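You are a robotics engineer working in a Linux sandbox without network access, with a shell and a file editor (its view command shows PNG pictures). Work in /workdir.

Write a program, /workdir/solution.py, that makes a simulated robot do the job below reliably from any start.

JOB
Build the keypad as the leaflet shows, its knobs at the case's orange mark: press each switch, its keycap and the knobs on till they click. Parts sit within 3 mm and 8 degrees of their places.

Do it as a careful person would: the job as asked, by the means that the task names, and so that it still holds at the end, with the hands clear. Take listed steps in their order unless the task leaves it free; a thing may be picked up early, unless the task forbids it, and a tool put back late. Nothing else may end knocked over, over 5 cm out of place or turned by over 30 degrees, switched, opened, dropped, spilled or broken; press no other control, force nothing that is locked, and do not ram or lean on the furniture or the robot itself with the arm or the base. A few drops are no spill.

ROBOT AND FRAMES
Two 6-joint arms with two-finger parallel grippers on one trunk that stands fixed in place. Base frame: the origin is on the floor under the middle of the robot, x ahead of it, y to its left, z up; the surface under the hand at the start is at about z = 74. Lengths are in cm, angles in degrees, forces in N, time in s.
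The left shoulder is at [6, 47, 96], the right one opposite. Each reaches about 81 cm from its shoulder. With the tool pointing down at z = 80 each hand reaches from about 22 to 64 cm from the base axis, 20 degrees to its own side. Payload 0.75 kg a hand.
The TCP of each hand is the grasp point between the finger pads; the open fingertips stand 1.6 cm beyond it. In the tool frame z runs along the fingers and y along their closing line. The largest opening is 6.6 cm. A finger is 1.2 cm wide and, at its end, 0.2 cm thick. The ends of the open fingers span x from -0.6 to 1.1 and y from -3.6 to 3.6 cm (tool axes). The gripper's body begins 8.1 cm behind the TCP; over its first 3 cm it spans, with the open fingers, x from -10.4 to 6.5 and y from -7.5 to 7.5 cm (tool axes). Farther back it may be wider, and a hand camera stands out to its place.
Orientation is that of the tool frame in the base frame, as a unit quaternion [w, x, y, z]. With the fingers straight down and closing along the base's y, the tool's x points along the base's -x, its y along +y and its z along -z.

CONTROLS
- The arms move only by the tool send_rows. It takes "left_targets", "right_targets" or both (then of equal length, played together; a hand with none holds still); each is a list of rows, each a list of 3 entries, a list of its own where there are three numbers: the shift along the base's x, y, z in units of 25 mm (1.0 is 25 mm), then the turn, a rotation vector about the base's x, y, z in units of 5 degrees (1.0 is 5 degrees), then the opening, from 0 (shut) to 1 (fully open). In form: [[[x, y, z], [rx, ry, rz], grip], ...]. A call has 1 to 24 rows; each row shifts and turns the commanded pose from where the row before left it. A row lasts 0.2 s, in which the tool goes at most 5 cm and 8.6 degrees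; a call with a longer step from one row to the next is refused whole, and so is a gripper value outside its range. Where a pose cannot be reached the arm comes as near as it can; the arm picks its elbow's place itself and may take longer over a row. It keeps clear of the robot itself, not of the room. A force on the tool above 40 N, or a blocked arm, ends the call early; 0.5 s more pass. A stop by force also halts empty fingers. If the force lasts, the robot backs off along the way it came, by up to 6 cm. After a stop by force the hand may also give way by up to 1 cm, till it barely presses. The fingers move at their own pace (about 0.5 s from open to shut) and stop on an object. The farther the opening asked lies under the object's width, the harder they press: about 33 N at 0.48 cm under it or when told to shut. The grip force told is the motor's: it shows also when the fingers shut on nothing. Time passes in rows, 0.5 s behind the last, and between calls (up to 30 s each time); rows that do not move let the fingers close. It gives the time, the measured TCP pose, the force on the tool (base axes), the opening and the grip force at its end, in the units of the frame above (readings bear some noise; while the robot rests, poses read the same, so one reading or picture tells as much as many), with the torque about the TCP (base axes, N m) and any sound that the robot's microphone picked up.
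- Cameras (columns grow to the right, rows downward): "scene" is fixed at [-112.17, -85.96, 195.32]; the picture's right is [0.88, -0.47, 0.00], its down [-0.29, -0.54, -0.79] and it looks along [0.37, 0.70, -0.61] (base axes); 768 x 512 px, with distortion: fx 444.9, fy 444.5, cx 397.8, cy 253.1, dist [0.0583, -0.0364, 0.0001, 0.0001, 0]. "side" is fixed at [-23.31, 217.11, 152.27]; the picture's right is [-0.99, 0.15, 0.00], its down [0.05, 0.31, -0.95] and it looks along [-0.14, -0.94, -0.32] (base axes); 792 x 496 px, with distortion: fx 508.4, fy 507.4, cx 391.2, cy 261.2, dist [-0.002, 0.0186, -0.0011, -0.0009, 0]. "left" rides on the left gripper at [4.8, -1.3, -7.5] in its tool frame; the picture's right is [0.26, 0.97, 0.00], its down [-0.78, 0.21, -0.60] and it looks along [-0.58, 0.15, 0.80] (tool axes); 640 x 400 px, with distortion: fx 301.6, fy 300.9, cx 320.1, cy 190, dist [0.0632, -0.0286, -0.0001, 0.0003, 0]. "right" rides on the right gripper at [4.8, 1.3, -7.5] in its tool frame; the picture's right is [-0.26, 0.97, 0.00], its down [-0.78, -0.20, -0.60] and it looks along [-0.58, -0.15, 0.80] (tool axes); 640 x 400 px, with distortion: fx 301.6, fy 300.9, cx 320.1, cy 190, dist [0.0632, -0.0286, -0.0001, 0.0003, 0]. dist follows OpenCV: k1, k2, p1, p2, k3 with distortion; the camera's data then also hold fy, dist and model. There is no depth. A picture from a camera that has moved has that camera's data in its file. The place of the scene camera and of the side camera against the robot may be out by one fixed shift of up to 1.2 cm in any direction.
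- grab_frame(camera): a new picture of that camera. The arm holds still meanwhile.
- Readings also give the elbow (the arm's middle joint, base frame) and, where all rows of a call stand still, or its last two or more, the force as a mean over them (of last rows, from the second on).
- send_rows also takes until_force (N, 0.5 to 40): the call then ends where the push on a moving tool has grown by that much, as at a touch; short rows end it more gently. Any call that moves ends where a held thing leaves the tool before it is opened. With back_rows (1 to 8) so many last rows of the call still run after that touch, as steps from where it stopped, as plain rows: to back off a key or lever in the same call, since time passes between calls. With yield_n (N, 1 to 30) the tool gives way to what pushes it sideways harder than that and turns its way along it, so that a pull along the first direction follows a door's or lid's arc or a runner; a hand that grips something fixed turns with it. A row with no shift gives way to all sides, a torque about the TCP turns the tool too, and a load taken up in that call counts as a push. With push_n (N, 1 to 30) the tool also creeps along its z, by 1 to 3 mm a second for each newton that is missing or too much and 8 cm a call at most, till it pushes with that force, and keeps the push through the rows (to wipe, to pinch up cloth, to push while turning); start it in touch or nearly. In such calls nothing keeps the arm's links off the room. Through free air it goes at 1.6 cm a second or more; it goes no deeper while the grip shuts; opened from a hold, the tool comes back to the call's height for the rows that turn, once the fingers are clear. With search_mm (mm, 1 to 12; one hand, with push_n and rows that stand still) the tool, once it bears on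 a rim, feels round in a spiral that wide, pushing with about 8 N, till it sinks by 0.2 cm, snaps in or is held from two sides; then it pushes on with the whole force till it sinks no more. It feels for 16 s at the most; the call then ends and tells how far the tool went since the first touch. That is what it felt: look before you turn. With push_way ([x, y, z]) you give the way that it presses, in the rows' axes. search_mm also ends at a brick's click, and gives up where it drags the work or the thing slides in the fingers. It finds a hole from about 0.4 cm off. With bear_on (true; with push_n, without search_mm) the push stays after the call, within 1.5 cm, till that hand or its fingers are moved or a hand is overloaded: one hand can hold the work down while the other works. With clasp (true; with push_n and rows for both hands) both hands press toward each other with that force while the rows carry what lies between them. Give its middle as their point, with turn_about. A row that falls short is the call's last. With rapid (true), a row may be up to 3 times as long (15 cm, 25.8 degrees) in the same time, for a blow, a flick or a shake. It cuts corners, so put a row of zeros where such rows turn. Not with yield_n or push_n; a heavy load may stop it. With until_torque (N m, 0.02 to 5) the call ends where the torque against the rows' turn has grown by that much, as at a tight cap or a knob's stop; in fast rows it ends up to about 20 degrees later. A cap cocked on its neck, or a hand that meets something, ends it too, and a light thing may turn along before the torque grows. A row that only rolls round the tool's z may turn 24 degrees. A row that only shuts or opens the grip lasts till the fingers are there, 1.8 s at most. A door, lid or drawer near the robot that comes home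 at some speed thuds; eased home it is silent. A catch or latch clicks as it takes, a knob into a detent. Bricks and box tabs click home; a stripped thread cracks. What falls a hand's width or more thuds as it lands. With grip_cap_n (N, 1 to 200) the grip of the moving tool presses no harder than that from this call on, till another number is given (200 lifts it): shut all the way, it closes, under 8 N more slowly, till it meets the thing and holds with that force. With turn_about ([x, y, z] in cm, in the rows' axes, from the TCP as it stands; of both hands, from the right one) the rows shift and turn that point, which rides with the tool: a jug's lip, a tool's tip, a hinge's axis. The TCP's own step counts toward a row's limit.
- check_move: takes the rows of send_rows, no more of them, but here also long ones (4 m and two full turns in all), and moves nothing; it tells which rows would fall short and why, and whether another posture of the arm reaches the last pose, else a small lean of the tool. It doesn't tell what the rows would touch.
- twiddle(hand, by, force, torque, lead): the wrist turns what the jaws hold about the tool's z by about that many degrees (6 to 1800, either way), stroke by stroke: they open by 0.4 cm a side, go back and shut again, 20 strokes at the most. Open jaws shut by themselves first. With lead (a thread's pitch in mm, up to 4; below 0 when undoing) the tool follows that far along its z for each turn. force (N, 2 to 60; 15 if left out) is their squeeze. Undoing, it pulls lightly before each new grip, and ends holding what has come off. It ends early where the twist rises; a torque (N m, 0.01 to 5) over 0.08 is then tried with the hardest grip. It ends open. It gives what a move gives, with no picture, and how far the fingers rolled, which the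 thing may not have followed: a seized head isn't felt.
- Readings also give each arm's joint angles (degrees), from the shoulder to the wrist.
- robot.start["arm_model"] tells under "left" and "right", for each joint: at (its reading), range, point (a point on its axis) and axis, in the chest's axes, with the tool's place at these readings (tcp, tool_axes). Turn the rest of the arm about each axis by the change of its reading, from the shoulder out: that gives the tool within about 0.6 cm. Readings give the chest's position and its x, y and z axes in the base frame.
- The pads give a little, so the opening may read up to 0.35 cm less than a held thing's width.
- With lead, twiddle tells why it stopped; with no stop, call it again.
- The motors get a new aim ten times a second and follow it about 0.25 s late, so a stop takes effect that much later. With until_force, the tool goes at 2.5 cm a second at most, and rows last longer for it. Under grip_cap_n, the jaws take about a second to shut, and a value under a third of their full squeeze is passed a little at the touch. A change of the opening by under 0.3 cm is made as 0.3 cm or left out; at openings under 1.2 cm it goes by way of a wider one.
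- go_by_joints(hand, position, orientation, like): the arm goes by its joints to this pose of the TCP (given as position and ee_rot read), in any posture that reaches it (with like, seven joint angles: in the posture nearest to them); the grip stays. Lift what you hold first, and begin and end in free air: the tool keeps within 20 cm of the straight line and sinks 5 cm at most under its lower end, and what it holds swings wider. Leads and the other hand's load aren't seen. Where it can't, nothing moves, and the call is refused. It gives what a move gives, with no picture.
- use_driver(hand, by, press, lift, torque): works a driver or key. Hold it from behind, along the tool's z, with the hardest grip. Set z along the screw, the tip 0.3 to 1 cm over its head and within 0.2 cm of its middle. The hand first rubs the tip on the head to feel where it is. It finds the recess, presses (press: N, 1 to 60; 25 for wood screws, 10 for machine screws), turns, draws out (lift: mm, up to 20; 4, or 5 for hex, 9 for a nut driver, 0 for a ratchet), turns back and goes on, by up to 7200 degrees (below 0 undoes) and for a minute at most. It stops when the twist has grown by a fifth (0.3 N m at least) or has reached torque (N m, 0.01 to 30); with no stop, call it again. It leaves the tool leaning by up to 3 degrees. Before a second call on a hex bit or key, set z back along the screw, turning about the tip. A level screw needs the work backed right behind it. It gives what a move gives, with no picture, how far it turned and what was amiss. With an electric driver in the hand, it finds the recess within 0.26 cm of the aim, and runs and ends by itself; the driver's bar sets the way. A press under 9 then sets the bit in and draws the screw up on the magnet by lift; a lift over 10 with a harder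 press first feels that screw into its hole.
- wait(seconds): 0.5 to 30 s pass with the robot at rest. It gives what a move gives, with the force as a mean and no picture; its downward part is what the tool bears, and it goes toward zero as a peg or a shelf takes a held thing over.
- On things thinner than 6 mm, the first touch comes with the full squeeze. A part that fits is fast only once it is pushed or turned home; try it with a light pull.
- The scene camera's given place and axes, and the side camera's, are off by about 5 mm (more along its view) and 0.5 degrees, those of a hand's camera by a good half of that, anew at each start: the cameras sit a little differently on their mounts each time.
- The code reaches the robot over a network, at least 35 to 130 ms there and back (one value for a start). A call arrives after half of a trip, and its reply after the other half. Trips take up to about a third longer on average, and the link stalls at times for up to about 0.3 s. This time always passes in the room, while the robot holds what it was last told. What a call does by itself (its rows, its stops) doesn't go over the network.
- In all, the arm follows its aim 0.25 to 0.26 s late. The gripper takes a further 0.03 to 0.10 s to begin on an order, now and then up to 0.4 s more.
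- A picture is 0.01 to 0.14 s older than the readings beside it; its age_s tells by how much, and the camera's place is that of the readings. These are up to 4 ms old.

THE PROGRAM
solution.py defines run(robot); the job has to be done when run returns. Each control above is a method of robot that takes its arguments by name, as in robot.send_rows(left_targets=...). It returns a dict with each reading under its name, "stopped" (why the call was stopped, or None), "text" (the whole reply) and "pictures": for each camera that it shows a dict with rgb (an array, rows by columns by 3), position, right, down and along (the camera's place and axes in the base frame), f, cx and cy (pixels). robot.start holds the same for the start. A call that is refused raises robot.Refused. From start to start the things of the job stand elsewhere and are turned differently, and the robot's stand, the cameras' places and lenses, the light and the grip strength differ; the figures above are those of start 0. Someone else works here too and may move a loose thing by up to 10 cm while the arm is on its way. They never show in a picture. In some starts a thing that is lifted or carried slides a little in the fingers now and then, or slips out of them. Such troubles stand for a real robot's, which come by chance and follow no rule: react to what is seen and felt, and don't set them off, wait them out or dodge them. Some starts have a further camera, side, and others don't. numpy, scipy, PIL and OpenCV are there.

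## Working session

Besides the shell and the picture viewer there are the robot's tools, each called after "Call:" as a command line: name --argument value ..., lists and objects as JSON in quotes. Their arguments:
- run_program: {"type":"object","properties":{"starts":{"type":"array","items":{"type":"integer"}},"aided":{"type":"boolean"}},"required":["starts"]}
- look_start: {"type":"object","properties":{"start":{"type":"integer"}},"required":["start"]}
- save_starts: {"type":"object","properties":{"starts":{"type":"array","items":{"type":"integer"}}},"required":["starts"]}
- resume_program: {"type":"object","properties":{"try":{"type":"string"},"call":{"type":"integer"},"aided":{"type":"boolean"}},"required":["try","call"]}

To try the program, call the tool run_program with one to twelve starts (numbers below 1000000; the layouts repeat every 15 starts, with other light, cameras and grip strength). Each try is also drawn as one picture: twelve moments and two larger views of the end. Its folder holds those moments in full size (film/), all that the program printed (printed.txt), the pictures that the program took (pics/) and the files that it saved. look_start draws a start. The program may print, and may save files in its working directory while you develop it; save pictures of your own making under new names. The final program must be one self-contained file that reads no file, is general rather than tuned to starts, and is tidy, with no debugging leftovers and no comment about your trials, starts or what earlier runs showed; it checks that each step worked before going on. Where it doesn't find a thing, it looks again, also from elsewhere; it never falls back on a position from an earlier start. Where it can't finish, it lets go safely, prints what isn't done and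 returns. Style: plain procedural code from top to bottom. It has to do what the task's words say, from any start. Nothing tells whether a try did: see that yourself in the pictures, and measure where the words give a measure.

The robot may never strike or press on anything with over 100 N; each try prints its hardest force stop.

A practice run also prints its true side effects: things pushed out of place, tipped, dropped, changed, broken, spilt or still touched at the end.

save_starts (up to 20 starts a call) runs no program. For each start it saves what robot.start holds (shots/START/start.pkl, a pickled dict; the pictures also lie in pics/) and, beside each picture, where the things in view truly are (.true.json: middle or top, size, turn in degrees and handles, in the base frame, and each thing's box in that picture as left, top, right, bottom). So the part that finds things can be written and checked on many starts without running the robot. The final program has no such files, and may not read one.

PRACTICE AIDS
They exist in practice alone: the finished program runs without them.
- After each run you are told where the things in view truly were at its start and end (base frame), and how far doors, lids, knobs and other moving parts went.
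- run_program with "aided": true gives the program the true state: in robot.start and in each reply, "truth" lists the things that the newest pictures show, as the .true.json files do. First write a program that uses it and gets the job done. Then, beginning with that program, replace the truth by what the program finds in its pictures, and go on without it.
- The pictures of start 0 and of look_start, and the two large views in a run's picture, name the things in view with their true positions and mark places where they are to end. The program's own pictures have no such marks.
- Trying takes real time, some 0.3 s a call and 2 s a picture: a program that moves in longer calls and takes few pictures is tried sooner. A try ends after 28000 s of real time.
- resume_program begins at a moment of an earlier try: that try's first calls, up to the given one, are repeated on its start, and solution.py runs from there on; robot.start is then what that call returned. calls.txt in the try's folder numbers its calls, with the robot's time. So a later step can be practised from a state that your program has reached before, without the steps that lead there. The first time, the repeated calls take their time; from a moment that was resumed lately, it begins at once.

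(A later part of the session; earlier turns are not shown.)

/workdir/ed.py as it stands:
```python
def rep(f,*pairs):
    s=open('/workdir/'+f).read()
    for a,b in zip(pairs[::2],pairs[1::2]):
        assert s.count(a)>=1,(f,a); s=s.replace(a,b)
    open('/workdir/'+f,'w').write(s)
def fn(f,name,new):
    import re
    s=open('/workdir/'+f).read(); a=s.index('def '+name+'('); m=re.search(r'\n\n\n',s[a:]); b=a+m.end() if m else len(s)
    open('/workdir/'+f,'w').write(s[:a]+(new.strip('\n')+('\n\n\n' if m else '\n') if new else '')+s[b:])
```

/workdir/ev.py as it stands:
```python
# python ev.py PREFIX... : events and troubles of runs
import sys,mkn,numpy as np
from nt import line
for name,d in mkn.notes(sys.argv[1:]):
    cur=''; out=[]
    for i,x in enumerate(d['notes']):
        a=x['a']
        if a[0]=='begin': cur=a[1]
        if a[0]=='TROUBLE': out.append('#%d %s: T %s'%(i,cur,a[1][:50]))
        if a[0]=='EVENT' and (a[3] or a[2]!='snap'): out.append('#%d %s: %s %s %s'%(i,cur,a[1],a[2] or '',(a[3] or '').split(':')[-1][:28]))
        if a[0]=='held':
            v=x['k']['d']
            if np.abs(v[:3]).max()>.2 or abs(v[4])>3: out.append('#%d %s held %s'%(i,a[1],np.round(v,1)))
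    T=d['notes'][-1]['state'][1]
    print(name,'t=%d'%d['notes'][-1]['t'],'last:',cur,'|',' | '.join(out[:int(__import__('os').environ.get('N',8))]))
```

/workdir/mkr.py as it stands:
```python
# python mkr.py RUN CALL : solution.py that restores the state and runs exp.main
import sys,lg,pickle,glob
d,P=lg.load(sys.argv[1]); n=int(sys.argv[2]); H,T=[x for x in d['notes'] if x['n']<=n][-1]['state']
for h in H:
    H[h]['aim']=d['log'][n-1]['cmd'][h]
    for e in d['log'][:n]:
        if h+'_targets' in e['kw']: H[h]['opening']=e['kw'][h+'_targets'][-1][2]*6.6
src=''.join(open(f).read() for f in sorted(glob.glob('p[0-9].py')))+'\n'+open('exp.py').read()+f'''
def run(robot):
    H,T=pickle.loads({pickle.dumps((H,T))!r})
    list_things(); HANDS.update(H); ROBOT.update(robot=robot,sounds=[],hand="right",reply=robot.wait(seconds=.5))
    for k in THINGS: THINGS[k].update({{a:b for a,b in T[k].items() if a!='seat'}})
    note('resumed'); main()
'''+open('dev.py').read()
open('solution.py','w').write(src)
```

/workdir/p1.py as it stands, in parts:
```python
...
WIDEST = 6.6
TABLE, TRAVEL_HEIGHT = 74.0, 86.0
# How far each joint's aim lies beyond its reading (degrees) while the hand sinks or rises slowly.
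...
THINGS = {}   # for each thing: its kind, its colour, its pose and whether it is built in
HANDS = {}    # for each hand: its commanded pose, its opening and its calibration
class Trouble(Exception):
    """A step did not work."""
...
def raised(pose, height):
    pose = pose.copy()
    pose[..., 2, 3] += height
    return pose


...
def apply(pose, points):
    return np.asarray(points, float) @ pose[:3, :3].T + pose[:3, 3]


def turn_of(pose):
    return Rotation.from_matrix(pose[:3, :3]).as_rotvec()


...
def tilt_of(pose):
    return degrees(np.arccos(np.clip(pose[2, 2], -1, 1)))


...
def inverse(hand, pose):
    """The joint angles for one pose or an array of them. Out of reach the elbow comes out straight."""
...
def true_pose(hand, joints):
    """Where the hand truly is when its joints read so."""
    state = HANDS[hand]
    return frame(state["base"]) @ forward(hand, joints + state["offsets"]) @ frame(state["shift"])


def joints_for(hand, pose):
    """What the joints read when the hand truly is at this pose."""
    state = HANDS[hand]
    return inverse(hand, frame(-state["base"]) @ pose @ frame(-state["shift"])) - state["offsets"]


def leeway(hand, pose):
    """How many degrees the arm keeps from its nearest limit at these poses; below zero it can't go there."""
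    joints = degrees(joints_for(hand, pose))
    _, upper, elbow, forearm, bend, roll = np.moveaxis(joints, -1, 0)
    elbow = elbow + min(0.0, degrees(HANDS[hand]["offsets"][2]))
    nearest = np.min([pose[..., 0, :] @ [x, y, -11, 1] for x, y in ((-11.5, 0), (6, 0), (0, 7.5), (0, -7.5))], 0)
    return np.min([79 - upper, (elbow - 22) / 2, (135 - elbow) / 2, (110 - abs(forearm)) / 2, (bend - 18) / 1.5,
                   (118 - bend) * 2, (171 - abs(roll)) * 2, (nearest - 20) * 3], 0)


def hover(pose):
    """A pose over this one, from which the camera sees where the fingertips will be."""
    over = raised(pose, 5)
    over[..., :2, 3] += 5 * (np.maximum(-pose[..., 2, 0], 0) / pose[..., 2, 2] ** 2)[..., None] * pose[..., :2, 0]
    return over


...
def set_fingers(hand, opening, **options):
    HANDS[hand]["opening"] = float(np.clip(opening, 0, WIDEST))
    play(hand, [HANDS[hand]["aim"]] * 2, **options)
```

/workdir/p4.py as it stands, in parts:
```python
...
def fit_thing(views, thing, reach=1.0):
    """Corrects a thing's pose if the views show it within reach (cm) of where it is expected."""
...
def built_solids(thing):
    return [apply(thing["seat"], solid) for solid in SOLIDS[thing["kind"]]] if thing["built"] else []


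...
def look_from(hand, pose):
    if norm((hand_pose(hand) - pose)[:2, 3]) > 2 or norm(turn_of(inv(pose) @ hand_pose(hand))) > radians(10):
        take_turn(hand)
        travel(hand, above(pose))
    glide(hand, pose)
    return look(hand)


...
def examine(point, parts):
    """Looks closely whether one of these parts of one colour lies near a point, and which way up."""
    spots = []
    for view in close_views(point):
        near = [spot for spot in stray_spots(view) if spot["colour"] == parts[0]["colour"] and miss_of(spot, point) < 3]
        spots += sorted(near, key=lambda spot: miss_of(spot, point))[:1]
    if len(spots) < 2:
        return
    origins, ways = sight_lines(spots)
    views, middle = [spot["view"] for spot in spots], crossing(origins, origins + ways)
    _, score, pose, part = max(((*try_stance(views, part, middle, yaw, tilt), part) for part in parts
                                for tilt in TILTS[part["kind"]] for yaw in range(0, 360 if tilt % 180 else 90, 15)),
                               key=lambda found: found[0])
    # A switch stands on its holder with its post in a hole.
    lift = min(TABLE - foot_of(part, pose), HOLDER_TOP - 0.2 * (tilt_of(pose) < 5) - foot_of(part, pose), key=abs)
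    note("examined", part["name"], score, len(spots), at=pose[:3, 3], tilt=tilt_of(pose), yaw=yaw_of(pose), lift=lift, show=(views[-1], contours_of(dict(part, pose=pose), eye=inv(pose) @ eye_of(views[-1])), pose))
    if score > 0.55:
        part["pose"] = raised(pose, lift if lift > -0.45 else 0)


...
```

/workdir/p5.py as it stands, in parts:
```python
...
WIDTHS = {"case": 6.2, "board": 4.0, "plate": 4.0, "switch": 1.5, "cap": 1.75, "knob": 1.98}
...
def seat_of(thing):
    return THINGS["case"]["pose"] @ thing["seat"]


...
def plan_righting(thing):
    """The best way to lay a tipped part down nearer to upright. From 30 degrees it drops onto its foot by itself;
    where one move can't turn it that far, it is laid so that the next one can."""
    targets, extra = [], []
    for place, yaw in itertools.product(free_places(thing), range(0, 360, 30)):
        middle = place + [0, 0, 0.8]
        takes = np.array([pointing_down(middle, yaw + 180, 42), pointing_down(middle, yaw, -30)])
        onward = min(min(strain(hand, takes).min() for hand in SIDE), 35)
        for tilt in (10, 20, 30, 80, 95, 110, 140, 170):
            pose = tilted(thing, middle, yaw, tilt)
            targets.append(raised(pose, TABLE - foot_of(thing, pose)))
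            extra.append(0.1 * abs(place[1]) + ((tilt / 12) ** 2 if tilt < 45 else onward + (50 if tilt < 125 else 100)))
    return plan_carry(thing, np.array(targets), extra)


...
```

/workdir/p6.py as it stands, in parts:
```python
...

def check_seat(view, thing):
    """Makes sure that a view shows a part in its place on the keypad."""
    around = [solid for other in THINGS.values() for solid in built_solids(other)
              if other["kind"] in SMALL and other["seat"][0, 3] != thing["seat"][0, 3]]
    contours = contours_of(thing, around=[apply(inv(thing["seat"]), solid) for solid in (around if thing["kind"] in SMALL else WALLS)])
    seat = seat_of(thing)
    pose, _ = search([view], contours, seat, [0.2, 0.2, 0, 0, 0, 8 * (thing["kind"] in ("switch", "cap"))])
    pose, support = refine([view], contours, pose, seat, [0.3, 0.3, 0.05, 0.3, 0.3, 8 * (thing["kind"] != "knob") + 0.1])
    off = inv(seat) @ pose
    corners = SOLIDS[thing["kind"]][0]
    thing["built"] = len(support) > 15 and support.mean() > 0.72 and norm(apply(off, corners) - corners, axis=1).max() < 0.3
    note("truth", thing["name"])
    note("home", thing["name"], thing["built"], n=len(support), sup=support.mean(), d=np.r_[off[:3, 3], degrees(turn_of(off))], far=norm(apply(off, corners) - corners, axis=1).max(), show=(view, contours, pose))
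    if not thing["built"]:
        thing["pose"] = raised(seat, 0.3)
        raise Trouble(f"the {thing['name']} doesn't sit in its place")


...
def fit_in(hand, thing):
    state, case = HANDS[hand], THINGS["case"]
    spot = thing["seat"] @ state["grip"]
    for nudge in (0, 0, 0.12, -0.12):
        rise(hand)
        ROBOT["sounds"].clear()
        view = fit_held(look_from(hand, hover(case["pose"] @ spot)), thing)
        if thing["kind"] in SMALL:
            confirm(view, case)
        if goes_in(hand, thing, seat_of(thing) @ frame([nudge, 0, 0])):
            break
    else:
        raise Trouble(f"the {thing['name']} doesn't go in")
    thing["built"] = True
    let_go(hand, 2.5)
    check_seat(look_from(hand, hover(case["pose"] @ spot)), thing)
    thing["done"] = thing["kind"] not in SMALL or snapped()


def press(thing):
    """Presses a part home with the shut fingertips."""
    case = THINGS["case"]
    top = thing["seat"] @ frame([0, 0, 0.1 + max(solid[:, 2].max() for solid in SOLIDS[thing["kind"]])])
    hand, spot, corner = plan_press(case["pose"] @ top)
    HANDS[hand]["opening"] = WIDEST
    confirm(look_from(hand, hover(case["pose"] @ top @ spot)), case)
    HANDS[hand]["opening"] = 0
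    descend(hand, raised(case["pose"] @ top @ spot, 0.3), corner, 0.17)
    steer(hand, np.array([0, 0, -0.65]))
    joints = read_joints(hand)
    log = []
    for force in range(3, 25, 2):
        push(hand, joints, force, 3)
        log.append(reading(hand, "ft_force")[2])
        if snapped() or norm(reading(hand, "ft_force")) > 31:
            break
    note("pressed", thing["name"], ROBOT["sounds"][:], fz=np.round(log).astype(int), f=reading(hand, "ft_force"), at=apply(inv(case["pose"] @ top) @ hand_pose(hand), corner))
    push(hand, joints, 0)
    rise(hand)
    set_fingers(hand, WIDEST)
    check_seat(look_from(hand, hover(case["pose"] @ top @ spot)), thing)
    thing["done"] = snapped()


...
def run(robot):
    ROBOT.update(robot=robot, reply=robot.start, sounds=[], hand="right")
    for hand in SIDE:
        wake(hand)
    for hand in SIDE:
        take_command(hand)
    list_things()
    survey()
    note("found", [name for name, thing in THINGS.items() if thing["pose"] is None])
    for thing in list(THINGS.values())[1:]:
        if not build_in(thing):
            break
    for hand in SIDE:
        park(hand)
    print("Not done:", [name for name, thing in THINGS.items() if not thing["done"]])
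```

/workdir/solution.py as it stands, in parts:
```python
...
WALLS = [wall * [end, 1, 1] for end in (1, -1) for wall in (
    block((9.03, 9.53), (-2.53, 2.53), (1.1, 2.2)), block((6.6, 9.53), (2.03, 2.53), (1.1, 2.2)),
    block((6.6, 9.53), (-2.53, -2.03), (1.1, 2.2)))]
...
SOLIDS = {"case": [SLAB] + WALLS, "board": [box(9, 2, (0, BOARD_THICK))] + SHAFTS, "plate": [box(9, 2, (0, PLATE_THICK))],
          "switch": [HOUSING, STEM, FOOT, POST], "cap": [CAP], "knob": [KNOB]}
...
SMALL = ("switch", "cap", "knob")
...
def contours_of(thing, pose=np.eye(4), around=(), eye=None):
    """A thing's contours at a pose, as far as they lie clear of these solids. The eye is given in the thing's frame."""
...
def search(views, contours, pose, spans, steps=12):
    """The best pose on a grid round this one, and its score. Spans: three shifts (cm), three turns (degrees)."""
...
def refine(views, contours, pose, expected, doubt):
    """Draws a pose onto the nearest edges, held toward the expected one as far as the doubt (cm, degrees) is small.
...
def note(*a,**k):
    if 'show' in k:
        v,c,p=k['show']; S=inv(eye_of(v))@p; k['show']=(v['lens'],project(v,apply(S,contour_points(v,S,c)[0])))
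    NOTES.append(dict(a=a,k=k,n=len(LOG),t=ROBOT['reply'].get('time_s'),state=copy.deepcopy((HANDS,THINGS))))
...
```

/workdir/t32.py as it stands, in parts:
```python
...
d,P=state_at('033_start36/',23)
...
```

Call:
resume_program --try "034_start14" --call 88 --aided true

```text
start 14: the program ran to its end; ended at 138 s after 120 calls; force stops 0; side effects: none; picture: runs/039_start14/film.png
truly, at the start (base frame, cm): keypad case middle [50.3, 6.9, 75.1], turned -4.0 degrees; keypad board middle [49.5, 37.2, 76.7], turned -101.0 degrees; switch plate middle [57.4, 35.6, 76.0], turned -101.0 degrees; red key switch middle [58.7, -23.5, 75.6], turned -80.0 degrees; yellow key switch middle [56.9, -12.8, 75.6], turned -80.0 degrees; green key switch middle [59.3, -27.0, 75.6], turned -80.0 degrees; blue key switch middle [57.5, -16.4, 75.6], turned -80.0 degrees; purple key switch middle [58.1, -19.9, 75.6], turned -80.0 degrees; red keycap middle [43.3, -2.7, 74.5], turned -167.0 degrees; yellow keycap middle [43.8, -24.5, 74.5], turned 1.0 degrees; green keycap middle [52.7, -3.8, 74.5], turned 38.0 degrees; blue keycap middle [62.2, -35.4, 74.5], turned 27.0 degrees; purple keycap middle [50.2, -18.7, 74.5], turned 77.0 degrees; brass knob middle [49.5, -13.9, 74.8], turned 172.0 degrees; brass knob middle [40.9, -9.1, 74.8], turned 175.0 degrees; switch holder middle [58.1, -19.9, 74.4], turned -80.0 degrees
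truly, at the end (base frame, cm): keypad case middle [50.3, 6.9, 75.1], turned -4.0 degrees; keypad board middle [49.5, 37.2, 76.7], turned -101.0 degrees; switch plate middle [57.4, 35.6, 76.0], turned -101.0 degrees; red key switch middle [58.7, -23.5, 75.6], turned -80.0 degrees; yellow key switch middle [56.9, -12.8, 75.6], turned -80.0 degrees; green key switch middle [59.3, -27.0, 75.6], turned -80.0 degrees; blue key switch middle [57.5, -16.4, 75.6], turned -80.0 degrees; purple key switch middle [58.1, -19.9, 75.6], turned -80.0 degrees; red keycap middle [43.3, -2.7, 74.5], turned -167.0 degrees; yellow keycap middle [43.8, -24.5, 74.5], turned 1.0 degrees; green keycap middle [52.7, -3.8, 74.5], turned 38.0 degrees; blue keycap middle [62.2, -35.4, 74.5], turned 27.0 degrees; purple keycap middle [50.2, -18.7, 74.5], turned 77.0 degrees; brass knob middle [49.5, -13.9, 74.8], turned 172.0 degrees; brass knob middle [40.9, -9.1, 74.8], turned 175.0 degrees; switch holder middle [58.1, -19.9, 74.4], turned -80.0 degrees
 last pos"]
90 -30 -36 ['26[-4 e120]:every row is in reach', '24[-10 e123]:every row is in reach', "22[-16 e125]:right hand would fall short: row 8 (row 8: the arm would meet the robot's body; short by 5.3 cm and 0.0 degrees; no clear posture reaches the last pos", "20[-22 e128]:right hand would fall short: row 8 (row 8: the arm would meet the robot's body; short by 7.2 cm and 0.0 degrees; no clear posture reaches the last pos"]
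90 40 0 ['26[-4 e98]:every row is in reach', '24[-10 e101]:every row is in reach', "22[-16 e103]:right hand would fall short: row 8 (row 8: the arm would meet the robot's body; short by 3.7 cm and 0.0 degrees; no clear posture reaches the last pos", "20[-22 e105]:right hand would fall short: row 8 (row 8: the arm would meet the robot's body; short by 6.7 cm and 0.0 degrees; no clear posture reaches the last pos"]
90 40 -10 ['26[-4 e117]:every row is in reach', '24[-10 e120]:every row is in reach', "22[-16 e123]:right hand would fall short: row 8 (row 8: the arm would meet the robot's body; short by 3.7 cm and 0.0 degrees; no clear posture reaches the last pos", "20[-22 e125]:right hand would fall short: row 8 (row 8: the arm would meet the robot's body; short by 6.8 cm and 0.0 degrees; no clear posture reaches the last pos"]
90 40 -18 ['26[-4 e129]:every row is in reach', '24[-10 e132]:every row is in reach', "22[-16 e135]:right hand would fall short: row 8 (row 8: the arm would meet the robot's body; short by 3.8 cm and 0.0 degrees; no clear posture reaches the last pos", "20[-22 e138]:right hand would fall short: row 8 (row 8: the arm would meet the robot's body; short by 6.8 cm and 1.0 degrees; no clear posture reaches the last pos"]
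90 40 -26 ['26[-4 e137]:every row is in reach', '24[-10 e141]:every row is in reach', "22[-16 e144]:right hand would fall short: row 8 (row 8: the arm would meet the robot's body; short by 3.8 cm and 0.0 degrees; no clear posture reaches the last pos", "20[-22 e148]:right hand would fall short: row 8 (row 8: the arm would meet the robot's body; short by 6.8 cm and 1.0 degrees; no clear posture reaches the last pos"]
90 40 -36 ['26[-4 e139]:every row is in reach', "24[-10 e143]:right hand would fall short: row 8 (row 8: the arm would meet the robot's body; short by 0.4 cm and 0.0 degrees; no clear posture reaches the last pos", "22[-16 e147]:right hand would fall short: row 8 (row 8: the arm would meet the robot's body; short by 6.1 cm and 1.0 degrees; no clear posture reaches the last pos", '-']
[]
```

```bash
cd /workdir && python - <<'E'
import re
for l in open('runs/039_start14/printed.txt'):
    l=re.sub(r'every row is in reach','ok',l); l=re.sub(r"right hand would fall short: rows? ([\d, -]+).*?\(row \d+: (.*?); short by ([\d.]+) cm[^\"']*(s [^\"]*)?",lambda m:'X r%s %s %s'%(m[1],m[2][-5:],m[3]),l); print(l.strip()[:200])
E
```

```text
180 0 0 ['26[-16 e64]:ok', '24[-22 e67]:ok', '22[-28 e69]:ok', "20[-34 e71]:X r8   body 1.3"]
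180 0 -10 ['26[-16 e91]:ok', '24[-22 e93]:ok', '22[-28 e96]:ok', "20[-34 e98]:X r8   body 1.4"]
180 0 -18 ['26[-16 e108]:ok', '24[-22 e110]:ok', '22[-28 e113]:ok', "20[-34 e115]:X r8   body 1.3"]
180 0 -26 ['26[-16 e122]:ok', '24[-22 e125]:ok', '22[-28 e127]:ok', "20[-34 e130]:X r8   body 1.3"]
180 0 -36 ['26[-16 e135]:ok', '24[-22 e138]:ok', '22[-28 e141]:ok', "20[-34 e145]:X r8   body 1.3"]
90 0 0 ['26[-4 e62]:ok', '24[-10 e65]:ok', "22[-16 e67]:X r8   body 3.9", "20[-22 e69]:X r8   body 6.7"]
90 0 -10 ['26[-4 e90]:ok', '24[-10 e92]:ok', "22[-16 e94]:X r8   body 3.9", "20[-22 e96]:X r8   body 6.7"]
90 0 -18 ['26[-4 e107]:ok', '24[-10 e109]:ok', "22[-16 e112]:X r8   body 3.7", "20[-22 e114]:X r8   body 6.7"]
90 0 -26 ['26[-4 e121]:ok', '24[-10 e123]:ok', "22[-16 e126]:X r8   body 3.7", "20[-22 e129]:X r8   body 6.7"]
90 0 -36 ['26[-4 e133]:ok', '24[-10 e137]:ok', "22[-16 e140]:X r8   body 3.6", "20[-22 e144]:X r8   body 6.7"]
0 0 0 ['26[0 e63]:ok', '24[-6 e66]:ok', '22[-12 e68]:ok', '20[-18 e70]:ok']
0 0 -10 ['26[0 e90]:ok', '24[-6 e93]:ok', '22[-12 e95]:ok', '20[-18 e97]:ok']
0 0 -18 ['26[0 e107]:ok', '24[-6 e110]:ok', '22[-12 e112]:ok', '20[-18 e114]:ok']
0 0 -26 ['26[0 e121]:ok', '24[-6 e124]:ok', '22[-12 e126]:ok', '20[-18 e129]:ok']
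0 0 -36 ['26[0 e133]:ok', '24[-6 e137]:ok', '22[-12 e140]:ok', '20[-18 e143]:ok']
180 30 0 ['26[4 e43]:ok', '24[-1 e48]:ok', '22[-7 e52]:ok', '20[-13 e56]:ok']
180 30 -10 ['26[4 e74]:ok', '24[-1 e78]:ok', '22[-7 e81]:ok', '20[-13 e84]:ok']
180 30 -18 ['26[4 e90]:ok', '24[-1 e94]:ok', '22[-7 e98]:ok', '20[-13 e101]:ok']
180 30 -26 ['26[4 e103]:ok', '24[-1 e107]:ok', '22[-7 e111]:ok', '20[-13 e114]:ok']
180 30 -36 ['26[4 e114]:ok', '24[-1 e118]:ok', '22[-7 e122]:ok', '20[-13 e126]:ok']
90 -30 0 ['26[-15 e0]:X r7, 8  lder) 1.8', '24[-15 e0]:X r8  lder) 3.3', "22[-16 e8]:X r8   body 4.9", "20[-22 e17]:X r8   body 7.1"]
90 -30 -10 ['26[-4 e60]:ok', '24[-10 e63]:ok', "22[-16 e65]:X r8   body 5.1", "20[-22 e67]:X r8   body 7.0"]
90 -30 -18 ['26[-4 e83]:ok', '24[-10 e86]:ok', "22[-16 e88]:X r8   body 5.2", "20[-22 e90]:X r8   body 7.1"]
90 -30 -26 ['26[-4 e101]:ok', '24[-10 e104]:ok', "22[-16 e106]:X r8   body 5.3", "20[-22 e108]:X r8   body 7.1"]
90 -30 -36 ['26[-4 e120]:ok', '24[-10 e123]:ok', "22[-16 e125]:X r8   body 5.3", "20[-22 e128]:X r8   body 7.2"]
90 40 0 ['26[-4 e98]:ok', '24[-10 e101]:ok', "22[-16 e103]:X r8   body 3.7", "20[-22 e105]:X r8   body 6.7"]
90 40 -10 ['26[-4 e117]:ok', '24[-10 e120]:ok', "22[-16 e123]:X r8   body 3.7", "20[-22 e125]:X r8   body 6.8"]
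90 40 -18 ['26[-4 e129]:ok', '24[-10 e132]:ok', "22[-16 e135]:X r8   body 3.8", "20[-22 e138]:X r8   body 6.8"]
90 40 -26 ['26[-4 e137]:ok', '24[-10 e141]:ok', "22[-16 e144]:X r8   body 3.8", "20[-22 e148]:X r8   body 6.8"]
90 40 -36 ['26[-4 e139]:ok', "24[-10 e143]:X r8   body 0.4", "22[-16 e147]:X r8   body 6.1", '-']
[]
```

```bash
cd /workdir && python - <<'E'
from ed import *
rep('p1.py','((-11.5, 0), (6, 0), (0, 7.5), (0, -7.5))','((-11.5, 0), (8, 0), (0, 12), (0, -12))','(nearest - 20) * 3','(nearest - TRUNK_FRONT) * 3','TABLE, TRAVEL_HEIGHT = 74.0, 86.0','TABLE, TRAVEL_HEIGHT, TRUNK_FRONT = 74.0, 86.0, 14.0')
rep('p4.py','''    if len(spots) < 2:
        return
''','''    parts = [part for part in parts if len(spots) > 1 and part["kind"] != ("cap" if is_brass(spots) else "knob")]
    if not parts:
        return
''')
fn('p3.py','kind_of','''
def is_brass(spots):
    """Brass is redder than the yellow cap."""
    return spots[0]["colour"] == "yellow" and np.median([spot["hue"] for spot in spots]) < 43


def kind_of(spots):
    """Switches are told by the dark holder that they stand on."""
    return "switch" if np.median([spot["around"] for spot in spots]) < 0.52 else "knob" if is_brass(spots) else "cap"
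''')
rep('p5.py','0.1 * abs(place[1]) + ','0.02 * norm(place - thing["pose"][:3, 3]) + ')
fn('p6.py','check_seat','''
def sits(view, thing):
    """Whether a view shows a part in its place on the keypad."""
    kind, seat = thing["kind"], seat_of(thing)
    around = [solid for other in THINGS.values() for solid in built_solids(other)[:2]
              if other["kind"] in SMALL and other["seat"][0, 3] != thing["seat"][0, 3]]
    contours = contours_of(thing, around=[apply(inv(thing["seat"]), solid) for solid in (around if kind in SMALL else WALLS)])
    turn = 8 if kind in ("switch", "cap") else 0.1 if kind == "knob" else 1
    pose, _ = search([view], contours, seat, [0.3, 0.3, 0, 0, 0, turn])
    pose, support = refine([view], contours, pose, seat, [0.3, 0.3, 0.05, 0.3, 0.3, turn])
    corners = SOLIDS[kind][0]
    farthest = norm(apply(pose, corners) - apply(seat, corners), axis=1).max()
    note("home", thing["name"], n=len(support), sup=support.mean(), d=np.r_[(inv(seat) @ pose)[:3, 3], degrees(turn_of(inv(seat) @ pose))], far=farthest, show=(view, contours, pose))
    return len(support) > 15 and support.mean() > 0.72 and farthest < 0.3


def check_seat(hand, thing, spot):
    """Makes sure that a part sits in its place; the case may have given way a little under it."""
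    view = look_from(hand, hover(THINGS["case"]["pose"] @ spot))
    if sits(view, thing):
        return
    if fit_thing([view], THINGS["case"]) and sits(view, thing):
        return
    thing.update(built=False, pose=raised(seat_of(thing), 0.3))
    if thing["kind"] in SMALL:
        thing["pose"] = None
        examine(apply(seat_of(thing), [0, 0, 0.7]), [thing])
        thing["built"] = (thing["pose"] is not None and tilt_of(thing["pose"]) < 5
                          and norm((thing["pose"] - seat_of(thing))[:3, 3]) < 0.4)
    if not thing["built"]:
        raise Trouble(f"the {thing['name']} doesn't sit in its place")
''')
rep('p6.py','check_seat(look_from(hand, hover(case["pose"] @ spot)), thing)','check_seat(hand, thing, spot)','check_seat(look_from(hand, hover(case["pose"] @ top @ spot)), thing)','check_seat(hand, thing, top @ spot)','sounds=[], hand="right")','sounds=[], hand="right", rounds=0)')
rep('mkr.py','sounds=[],','sounds=[],rounds=0,')
E
cat > drop.py <<'E'

_travel=travel; DROPPED=set(); RNG=np.random.default_rng()
def travel(hand,pose):
    t=HANDS[hand]['held']
    if t and t['kind'] in KINDS and t['name'] not in DROPPED:
        DROPPED.add(t['name'])
        if RNG.random()<PROB:
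            a,b=inverse(hand,HANDS[hand]['aim']),joints_for(hand,pose); f=RNG.uniform(0,.85)
            _travel(hand,true_pose(hand,a+f*(b-a))); HANDS[hand]['opening']=WIDTHS[t['kind']]+.4
            _travel(hand,pose); set_fingers(hand,0); note('EVENT','drop',t['name'],None); raise Trouble('dropped '+t['name'])
    _travel(hand,pose)
E
cat mk; sh mk; (echo "KINDS=SMALL; PROB=0.4"; cat drop.py) >> solution.py; python t11.py 2>&1 | tail -20
```

```text
cat p[0-9].py dev.py > solution.py
0 314 r-33 [33. -2.] -39 5s | l-3 l-3 r-12 r-33(7) r-9 r-27 r-18 r0 r-6 r-18 r0 r0 r0 r0
1 363 r39 [33. -6.] -44 5s | l-9 l-27(5) r0 r-12 r0 r-6 r-3 r-18 r0 r-9 - r0 r0 r0
2 364 l3 [31.5  0. ] 128 4s | l0 l0 r-15 r-27 r-12 r-24 r-18 r0 r0 r-27(6)/ r0 r0 r-3 r-6
3 357 l0 [30. -4.] 68 5s | l-3 l-3 r-12 r-30 r-9 r-21 r-15 r-6 r-3 l42(18)/ r0 r0 r0 r9
4 410 l-27 [34.5 -2. ] -7 4s | l-3 l-3 r-3 r-24 r0 r-18 r-9 r0 r-3 r-3 r-3 r0 r-3 r-6
5 376 l-21 [33. -2.] 21 6s | l0 l-3 r-6 r-27 r-3 r-21 r-12 r-3 r0 - r0 r0 r-3 r-9
6 183 l-6 [33.  4.] -151 4s | l0 l-15 r-24 r-33(9)/ r-21 r-30 r-27 l6 r-18 r-12 r-6 r-3 - r-18
7 ['green cap']110 l0 [33.  4.] -175 4s | l0 l0 r-33(13)~/ l-27 r-30(7)/ l-33(5) l-33(13)~ r-21 r-18 - r-9 r-6 r0 r0
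8 ['red cap']340 l-9 [31.5  2. ] -81 5s | l0 l0 r-18 r-30 r-12 r-24 r-18 - r-9 r-12 r9 r0 r0 r0
9 ['outer knob']323 r36 [33. -2.] -179 5s | l-3 l-3 r-6 r-18 r-3 r-12 r-9 r-3 r-3 r-9 r0 r3 r0 -
10 402 l-9 [33. -2.] 135 6s | l-3 l0 r-12 r-27 r-9 r-21 r-18 r9 r0 r0 r0 r0 r0 r-21
11 352 l-3 [30.  6.] -99 7s | l0 l0 r-24 r-21 r-12 r-18 r-12 l-18 r-18 l-18 r9 r-15 r0 l-3
12  l-15 l-21 r-12 r-33(5) r-9 r-24 r-18 r-3 r-3 r-21 r-12 r-15 r-21 r-27
13 351 l0 [31.5 -2. ] -97 6s | l-3 l-3 r-15 r-24 r15 r-21 r-18 r-6 r-3 l-33(11)/ - r-3 r0 r-3
14 324 l-12 [33.  0.] 32 7s | l0 l0 r-6 r-12 r3 r-9 r-9 r-6 r0 r18 r-6 r-3 r-6 r-12
```

Call:
run_program --starts '[45,49,55]' --aided true

```text
start 45: the program ran to its end; ended at 288 s after 164 calls; force stops 0; side effects: none; picture: runs/040_start45/film.png
truly, at the start (base frame, cm): keypad case middle [50.3, 6.7, 75.1], turned -123.0 degrees; keypad board middle [42.5, 31.4, 76.7], turned -112.0 degrees; switch plate middle [50.0, 28.4, 76.0], turned -112.0 degrees; red key switch middle [60.4, -20.0, 75.6], turned -95.0 degrees; yellow key switch middle [61.3, -9.3, 75.6], turned -95.0 degrees; green key switch middle [60.1, -23.6, 75.6], turned -95.0 degrees; blue key switch middle [61.0, -12.8, 75.6], turned -95.0 degrees; purple key switch middle [60.7, -16.4, 75.6], turned -95.0 degrees; red keycap middle [47.4, -10.3, 74.5], turned 129.0 degrees; yellow keycap middle [51.5, -11.9, 74.5], turned 167.0 degrees; green keycap middle [53.9, -6.8, 74.5], turned -24.0 degrees; blue keycap middle [54.4, -22.9, 74.5], turned 54.0 degrees; purple keycap middle [45.8, -17.0, 74.5], turned -3.0 degrees; brass knob middle [34.7, -15.3, 74.8], turned -86.0 degrees; brass knob middle [36.2, -21.8, 74.8], turned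 -85.0 degrees; plate rest middle [46.2, 29.9, 74.9], turned -112.0 degrees
truly, at the end (base frame, cm): keypad case middle [57.1, 9.1, 75.1], turned -123.0 degrees; keypad board middle [42.5, 31.4, 76.7], turned -112.0 degrees; switch plate middle [50.0, 28.4, 76.0], turned -112.0 degrees; red key switch middle [60.4, -20.0, 75.6], turned -95.0 degrees; yellow key switch middle [61.3, -9.3, 75.6], turned -95.0 degrees; green key switch middle [60.1, -23.6, 75.6], turned -95.0 degrees; blue key switch middle [61.0, -12.8, 75.6], turned -95.0 degrees; purple key switch middle [60.7, -16.4, 75.6], turned -95.0 degrees; red keycap middle [47.4, -10.3, 74.5], turned 129.0 degrees; yellow keycap middle [51.5, -11.9, 74.5], turned 167.0 degrees; green keycap middle [53.9, -6.8, 74.5], turned -24.0 degrees; blue keycap middle [54.4, -22.9, 74.5], turned 54.0 degrees; purple keycap middle [45.8, -17.0, 74.5], turned -3.0 degrees; brass knob middle [34.7, -15.3, 74.8], turned -86.0 degrees; brass knob middle [36.2, -21.8, 74.8], turned -85.0 degrees; plate rest middle [46.2, 29.9, 74.9], turned -112.0 degrees
Not done: ['case', 'board', 'plate', 'red switch', 'yellow switch', 'green switch', 'blue switch', 'purple switch', 'red cap', 'yellow cap', 'green cap', 'blue cap', 'purple cap', 'inner knob', 'outer knob']
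["the case isn't where it was", 'the board is out of reach', 'the board is out of reach', 'the board is out of reach', 'the board is out of reach', 'the board is out of reach', 'the board is out of reach', 'the board is out of reach', 'the board is out of reach']

start 49: the program ran to its end; ended at 1851 s after 1141 calls; force stops 0; side effects: none; picture: runs/040_start49/film.png
truly, at the start (base frame, cm): keypad case middle [53.2, 1.1, 75.1], turned -19.0 degrees; keypad board middle [48.3, 23.0, 76.7], turned -123.0 degrees; switch plate middle [55.0, 18.7, 76.0], turned -123.0 degrees; red key switch middle [59.7, -30.2, 75.6], turned -117.0 degrees; yellow key switch middle [64.5, -20.5, 75.6], turned -117.0 degrees; green key switch middle [58.1, -33.4, 75.6], turned -117.0 degrees; blue key switch middle [62.9, -23.8, 75.6], turned -117.0 degrees; purple key switch middle [61.3, -27.0, 75.6], turned -117.0 degrees; red keycap middle [48.5, -16.0, 74.5], turned -86.0 degrees; yellow keycap middle [35.3, -28.2, 74.5], turned 108.0 degrees; green keycap middle [48.0, -9.1, 74.5], turned 176.0 degrees; blue keycap middle [41.8, -38.0, 74.5], turned -159.0 degrees; purple keycap middle [43.2, -31.1, 74.5], turned -116.0 degrees; brass knob middle [48.4, -22.3, 74.8], turned -107.0 degrees; brass knob middle [41.7, -26.6, 74.8], turned -143.0 degrees; plate rest middle [51.6, 20.8, 74.9], turned -123.0 degrees
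truly, at the end (base frame, cm): keypad case middle [34.9, -1.6, 75.1], turned -10.0 degrees; keypad board middle [35.0, -1.5, 76.4], turned -10.0 degrees; switch plate middle [34.9, -1.5, 75.9], turned -10.0 degrees; red key switch middle [27.7, -0.2, 76.4], turned -11.0 degrees; yellow key switch middle [29.8, -0.6, 76.4], turned -11.0 degrees; green key switch middle [32.0, -1.0, 76.4], turned -100.0 degrees; blue key switch middle [34.2, -1.4, 76.4], turned 170.0 degrees; purple key switch middle [36.3, -1.8, 76.4], turned -100.0 degrees; red keycap middle [27.7, -0.2, 77.5], turned -100.0 degrees; yellow keycap middle [29.8, -0.6, 77.5], turned 80.0 degrees; green keycap middle [32.0, -1.0, 77.5], turned 80.0 degrees; blue keycap middle [34.2, -1.4, 77.5], turned -10.0 degrees; purple keycap middle [36.3, -1.8, 77.5], turned -11.0 degrees; brass knob middle [39.3, -2.3, 77.2], turned -57.0 degrees; brass knob middle [42.2, -2.9, 77.2], turned -2.0 degrees; gold thumb nut middle [46.0, 60.0, 74.6], turned -90.0 degrees
Not done: []
["the right hand can't get down to its place", "the right hand can't reach that far", 'dropped purple switch', 'dropped red cap', 'dropped inner knob']

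start 55: the program ran to its end; ended at 3187 s after 1915 calls; force stops 0; side effects: none; picture: runs/040_start55/film.png
truly, at the start (base frame, cm): keypad case middle [46.3, 3.5, 75.1], turned 147.0 degrees; keypad board middle [52.1, 31.6, 76.7], turned -104.0 degrees; switch plate middle [59.9, 29.7, 76.0], turned -104.0 degrees; red key switch middle [62.5, -23.9, 75.6], turned -89.0 degrees; green key switch middle [62.6, -27.5, 75.6], turned -89.0 degrees; purple key switch middle [62.4, -20.3, 75.6], turned -89.0 degrees; red keycap middle [56.6, -14.4, 74.5], turned -65.0 degrees; yellow keycap middle [49.5, -18.8, 74.5], turned -26.0 degrees; green keycap middle [47.2, -12.7, 74.5], turned -138.0 degrees; blue keycap middle [45.5, -31.8, 74.5], turned 161.0 degrees; purple keycap middle [51.1, -24.9, 74.5], turned 70.0 degrees; brass knob middle [56.9, -8.2, 74.8], turned -128.0 degrees; brass knob middle [44.9, -22.1, 74.8], turned 122.0 degrees; switch holder middle [62.4, -20.3, 74.4], turned -89.0 degrees; plate rest middle [56.0, 30.6, 74.9], turned -104.0 degrees
truly, at the end (base frame, cm): keypad case middle [33.8, -2.1, 75.1], turned 136.0 degrees; keypad board middle [33.8, -2.1, 76.4], turned 136.0 degrees; switch plate middle [33.8, -2.1, 75.9], turned 136.0 degrees; red keycap middle [39.1, -7.2, 77.5], turned 46.0 degrees; yellow keycap middle [37.5, -5.7, 77.5], turned -44.0 degrees; green keycap middle [35.9, -4.2, 77.5], turned -134.0 degrees; blue keycap middle [34.4, -2.7, 77.5], turned 136.0 degrees; purple keycap middle [32.8, -1.1, 77.5], turned 135.0 degrees; brass knob middle [30.6, 0.9, 77.2], turned 175.0 degrees; brass knob middle [28.4, 3.0, 77.2], turned 79.0 degrees; gold thumb nut middle [46.0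, 65.0, 74.6], turned -90.0 degrees; plate rest middle [56.0, 30.6, 74.9], turned -104.0 degrees; lithium cell middle [53.8, 62.3, 77.6], turned -90.0 degrees; lithium cell middle [53.8, 67.5, 77.6], turned -90.0 degrees; lithium cell middle [59.2, 62.3, 77.6], turned -90.0 degrees; cell block middle [56.5, 67.5, 74.8], turned -90.0 degrees
Not done: []
['dropped red switch', 'dropped green switch', 'dropped blue switch', 'the right hand was stopped', 'dropped red cap', 'dropped yellow cap', 'dropped green cap', 'dropped inner knob']
```

```bash
cd /workdir && N=40 python ev.py 040; python nt.py 040_start45/ 'slide|TROU|EVENT|fit case|plan|grip' | head -30; python nt.py 040_start55/ 'TROU|exam|aside|cand|found' | cut -c1-200;  python nt.py 040_start49/ 'TROU|exam|aside|cand|found' | cut -c1-200
```

```text
040_start45 t=277 last: board | #26 board: T the case isn't where it was | #46 board: T the board is out of reach | #49 board: T the board is out of reach | #52 board: T the board is out of reach | #55 board: T the board is out of reach | #58 board: T the board is out of reach | #61 board: T the board is out of reach | #64 board: T the board is out of reach | #67 board: T the board is out of reach
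040_start49 t=1843 last: outer knob | #81 yellow switch: T the right hand can't get down to its place | #88 yellow switch: T the right hand can't reach that far | #154 purple switch: travel thud  | #155 purple switch: drop purple switch  | #156 purple switch: T dropped purple switch | #196 red cap: travel thud  | #197 red cap: drop red cap  | #198 red cap: T dropped red cap | #282 inner knob: travel thud  | #283 inner knob: drop inner knob  | #284 inner knob: T dropped inner knob
040_start55 t=3179 last: outer knob | #50 plate held [-0.   0.  -0.5 -0.1 -0.9 -0.1] | #60 red switch: drop red switch  | #61 red switch: T dropped red switch | #142 green switch: drop green switch  | #143 green switch: T dropped green switch | #197 blue switch: drop blue switch  | #198 blue switch: T dropped blue switch | #226 blue switch: travel thud  the held thing left the too | #227 blue switch: T the right hand was stopped | #317 red cap: drop red cap  | #318 red cap: T dropped red cap | #347 yellow cap: travel thud  | #348 yellow cap: drop yellow cap  | #349 yellow cap: T dropped yellow cap | #378 green cap: drop green cap  | #379 green cap: T dropped green cap | #433 inner knob: drop inner knob  | #434 inner knob: T dropped inner knob
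#21 c88 fit case True n=1156 sup=0.92 moved=[0.06 -0.09 -0.01] yaw=-0.26 tilt=0.08
#24 c88 slide 354.78 right [-17.89 -8.46 84.00] [] 
#25 c92 fit case False n=180 sup=0.19 moved=[0.05 -0.08 0.01] yaw=0.12 tilt=0.01
#26 c92 TROUBLE the case isn't where it was 
#42 c142 fit case True n=1104 sup=0.96 moved=[-0.01 -0.05 0.02] yaw=-0.10 tilt=0.11
#44 c142 slide -inf left [0.00 0.00 0.00] [] 
#45 c142 plan board inf left 
#46 c142 TROUBLE the board is out of reach 
#47 c145 slide -inf left [0.00 0.00 0.00] [] 
#48 c145 plan board inf left 
#49 c145 TROUBLE the board is out of reach 
#50 c148 slide -inf left [0.00 0.00 0.00] [] 
#51 c148 plan board inf left 
#52 c148 TROUBLE the board is out of reach 
#53 c151 slide -inf left [0.00 0.00 0.00] [] 
#54 c151 plan board inf left 
#55 c151 TROUBLE the board is out of reach 
#56 c154 slide -inf left [0.00 0.00 0.00] [] 
#57 c154 plan board inf left 
#58 c154 TROUBLE the board is out of reach 
#59 c157 slide -inf left [0.00 0.00 0.00] [] 
#60 c157 plan board inf left 
#61 c157 TROUBLE the board is out of reach 
#62 c160 slide -inf left [0.00 0.00 0.00] [] 
#63 c160 plan board inf left 
#64 c160 TROUBLE the board is out of reach 
#65 c163 slide -inf left [0.00 0.00 0.00] [] 
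#66 c163 plan board inf left 
#67 c163 TROUBLE the board is out of reach 
#22 c88 found [] 
#61 c213 TROUBLE dropped red switch 
#74 c260 candidate red 4 at=[58.85 -15.00 74.55]
#75 c274 examined red switch 0.73 3 at=[57.77 -14.73 75.04] tilt=97.00 yaw=-23.00 lift=-0.17
#76 c274 found [] 
#77 c274 aside red switch 53.22 right at=[41.67 -14.43 75.06] tilt=110.00 yaw=-60.00
#85 c320 examined red switch 0.78 3 at=[41.38 -14.03 74.72] tilt=80.00 yaw=-61.17 lift=-0.05
#86 c320 aside red switch 7.21 right at=[41.89 -14.94 74.22] tilt=10.00 yaw=-30.00
#94 c367 examined red switch 0.86 3 at=[42.06 -14.79 74.24] tilt=20.00 yaw=-30.00 lift=-0.01
#143 c543 TROUBLE dropped green switch 
#154 c590 candidate green 3 at=[62.99 -25.75 75.68]
#155 c603 examined green switch 0.57 3 at=[62.52 -26.55 75.96] tilt=97.00 yaw=62.33 lift=-0.20
#156 c603 found [] 
#157 c603 aside green switch 52.58 right at=[41.67 -26.43 75.06] tilt=110.00 yaw=-60.00
#165 c649 examined green switch 0.73 3 at=[41.69 -26.22 75.00] tilt=97.00 yaw=-61.17 lift=-0.13
#166 c649 aside green switch 11.39 right at=[42.12 -27.21 74.24] tilt=20.00 yaw=120.00
#175 c702 examined green switch 0.89 3 at=[42.12 -27.20 74.27] tilt=20.00 yaw=120.00 lift=-0.03
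#198 c776 TROUBLE dropped blue switch 
#208 c824 candidate blue 7 at=[52.93 -5.97 74.55]
#209 c838 examined blue switch 0.72 3 at=[53.61 -6.26 74.85] tilt=97.00 yaw=158.00 lift=0.02
#210 c838 found [] 
#211 c838 aside blue switch 15.36 right at=[51.00 -6.35 74.32] tilt=30.00 yaw=90.00
#219 c882 examined blue switch 0.87 3 at=[51.06 -6.69 74.23] tilt=20.00 yaw=-90.00 lift=0.00
#227 c906 TROUBLE the right hand was stopped 
#237 c954 candidate blue 2 at=[55.60 -3.37 74.55]
#238 c968 examined blue switch 0.72 2 at=[54.91 -3.84 75.25] tilt=136.00 yaw=23.00 lift=0.10
#239 c968 found [] 
#240 c968 aside blue switch 103.61 right at=[41.94 -14.89 75.64] tilt=170.00 yaw=-60.00
#248 c1014 examined blue switch 0.70 3 at=[42.15 -15.20 75.52] tilt=180.00 yaw=30.00 lift=0.10
#249 c1014 aside blue switch 58.11 right at=[41.43 -14.67 75.06] tilt=110.00 yaw=-30.00
#259 c1072 examined blue switch 0.81 3 at=[41.10 -14.70 74.89] tilt=97.00 yaw=-30.00 lift=-0.02
#260 c1072 aside blue switch 11.50 right at=[36.12 -15.21 74.24] tilt=20.00 yaw=120.00
#269 c1124 examined blue switch 0.91 3 at=[35.95 -15.26 74.20] tilt=20.00 yaw=120.00 lift=0.04
#318 c1297 TROUBLE dropped red cap 
#326 c1344 candidate red 5 at=[53.14 -11.83 74.55]
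#327 c1358 examined red cap 0.83 3 at=[53.15 -11.81 74.02] tilt=0.00 yaw=53.00 lift=-0.05
#328 c1358 found [] 
#349 c1411 TROUBLE dropped yellow cap 
#356 c1458 candidate yellow 5 at=[41.22 -11.29 74.55]
#357 c1472 examined yellow cap 0.83 3 at=[41.23 -11.28 73.94] tilt=0.00 yaw=55.33 lift=0.03
#358 c1472 found [] 
#379 c1531 TROUBLE dropped green cap 
#385 c1579 candidate green 3 at=[37.96 -6.51 75.68]
#386 c1592 examined green cap 0.83 2 at=[38.47 -5.00 77.82] tilt=0.00 yaw=46.75 lift=-3.15
#387 c1592 found [] 
#434 c1720 TROUBLE dropped inner knob 
#437 c1768 candidate yellow 5 at=[37.42 4.47 74.80]
#438 c1783 examined inner knob 0.77 3 at=[36.92 4.01 75.12] tilt=90.00 yaw=45.00 lift=-0.14
#439 c1783 found [] 
#440 c1783 aside inner knob 9.50 left at=[39.14 6.24 74.28] tilt=20.00 yaw=-120.00
#448 c1827 examined inner knob 0.76 3 at=[39.16 5.96 74.09] tilt=0.00 yaw=-4.67 lift=-0.15
#22 c88 found [] 
#81 c286 TROUBLE the right hand can't get down to its place 
#88 c311 TROUBLE the right hand can't reach that far 
#93 c349 examined yellow switch 0.92 3 at=[64.45 -21.37 74.80] tilt=0.00 yaw=60.00 lift=0.10
#156 c559 TROUBLE dropped purple switch 
#165 c608 candidate purple 5 at=[61.33 -15.75 74.55]
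#166 c622 examined purple switch 0.85 3 at=[61.18 -15.78 74.21] tilt=0.00 yaw=46.17 lift=-0.01
#167 c622 found [] 
#198 c725 TROUBLE dropped red cap 
#206 c772 candidate red 5 at=[39.32 -7.76 74.55]
#207 c786 examined red cap 0.85 3 at=[39.35 -7.79 73.99] tilt=0.00 yaw=-4.67 lift=-0.02
#208 c786 found [] 
#284 c992 TROUBLE dropped inner knob 
#287 c1039 candidate yellow 5 at=[43.97 -8.49 74.80]
#288 c1053 examined inner knob 0.73 3 at=[44.09 -8.51 74.12] tilt=0.00 yaw=-7.00 lift=-0.18
#289 c1053 found [] 
```

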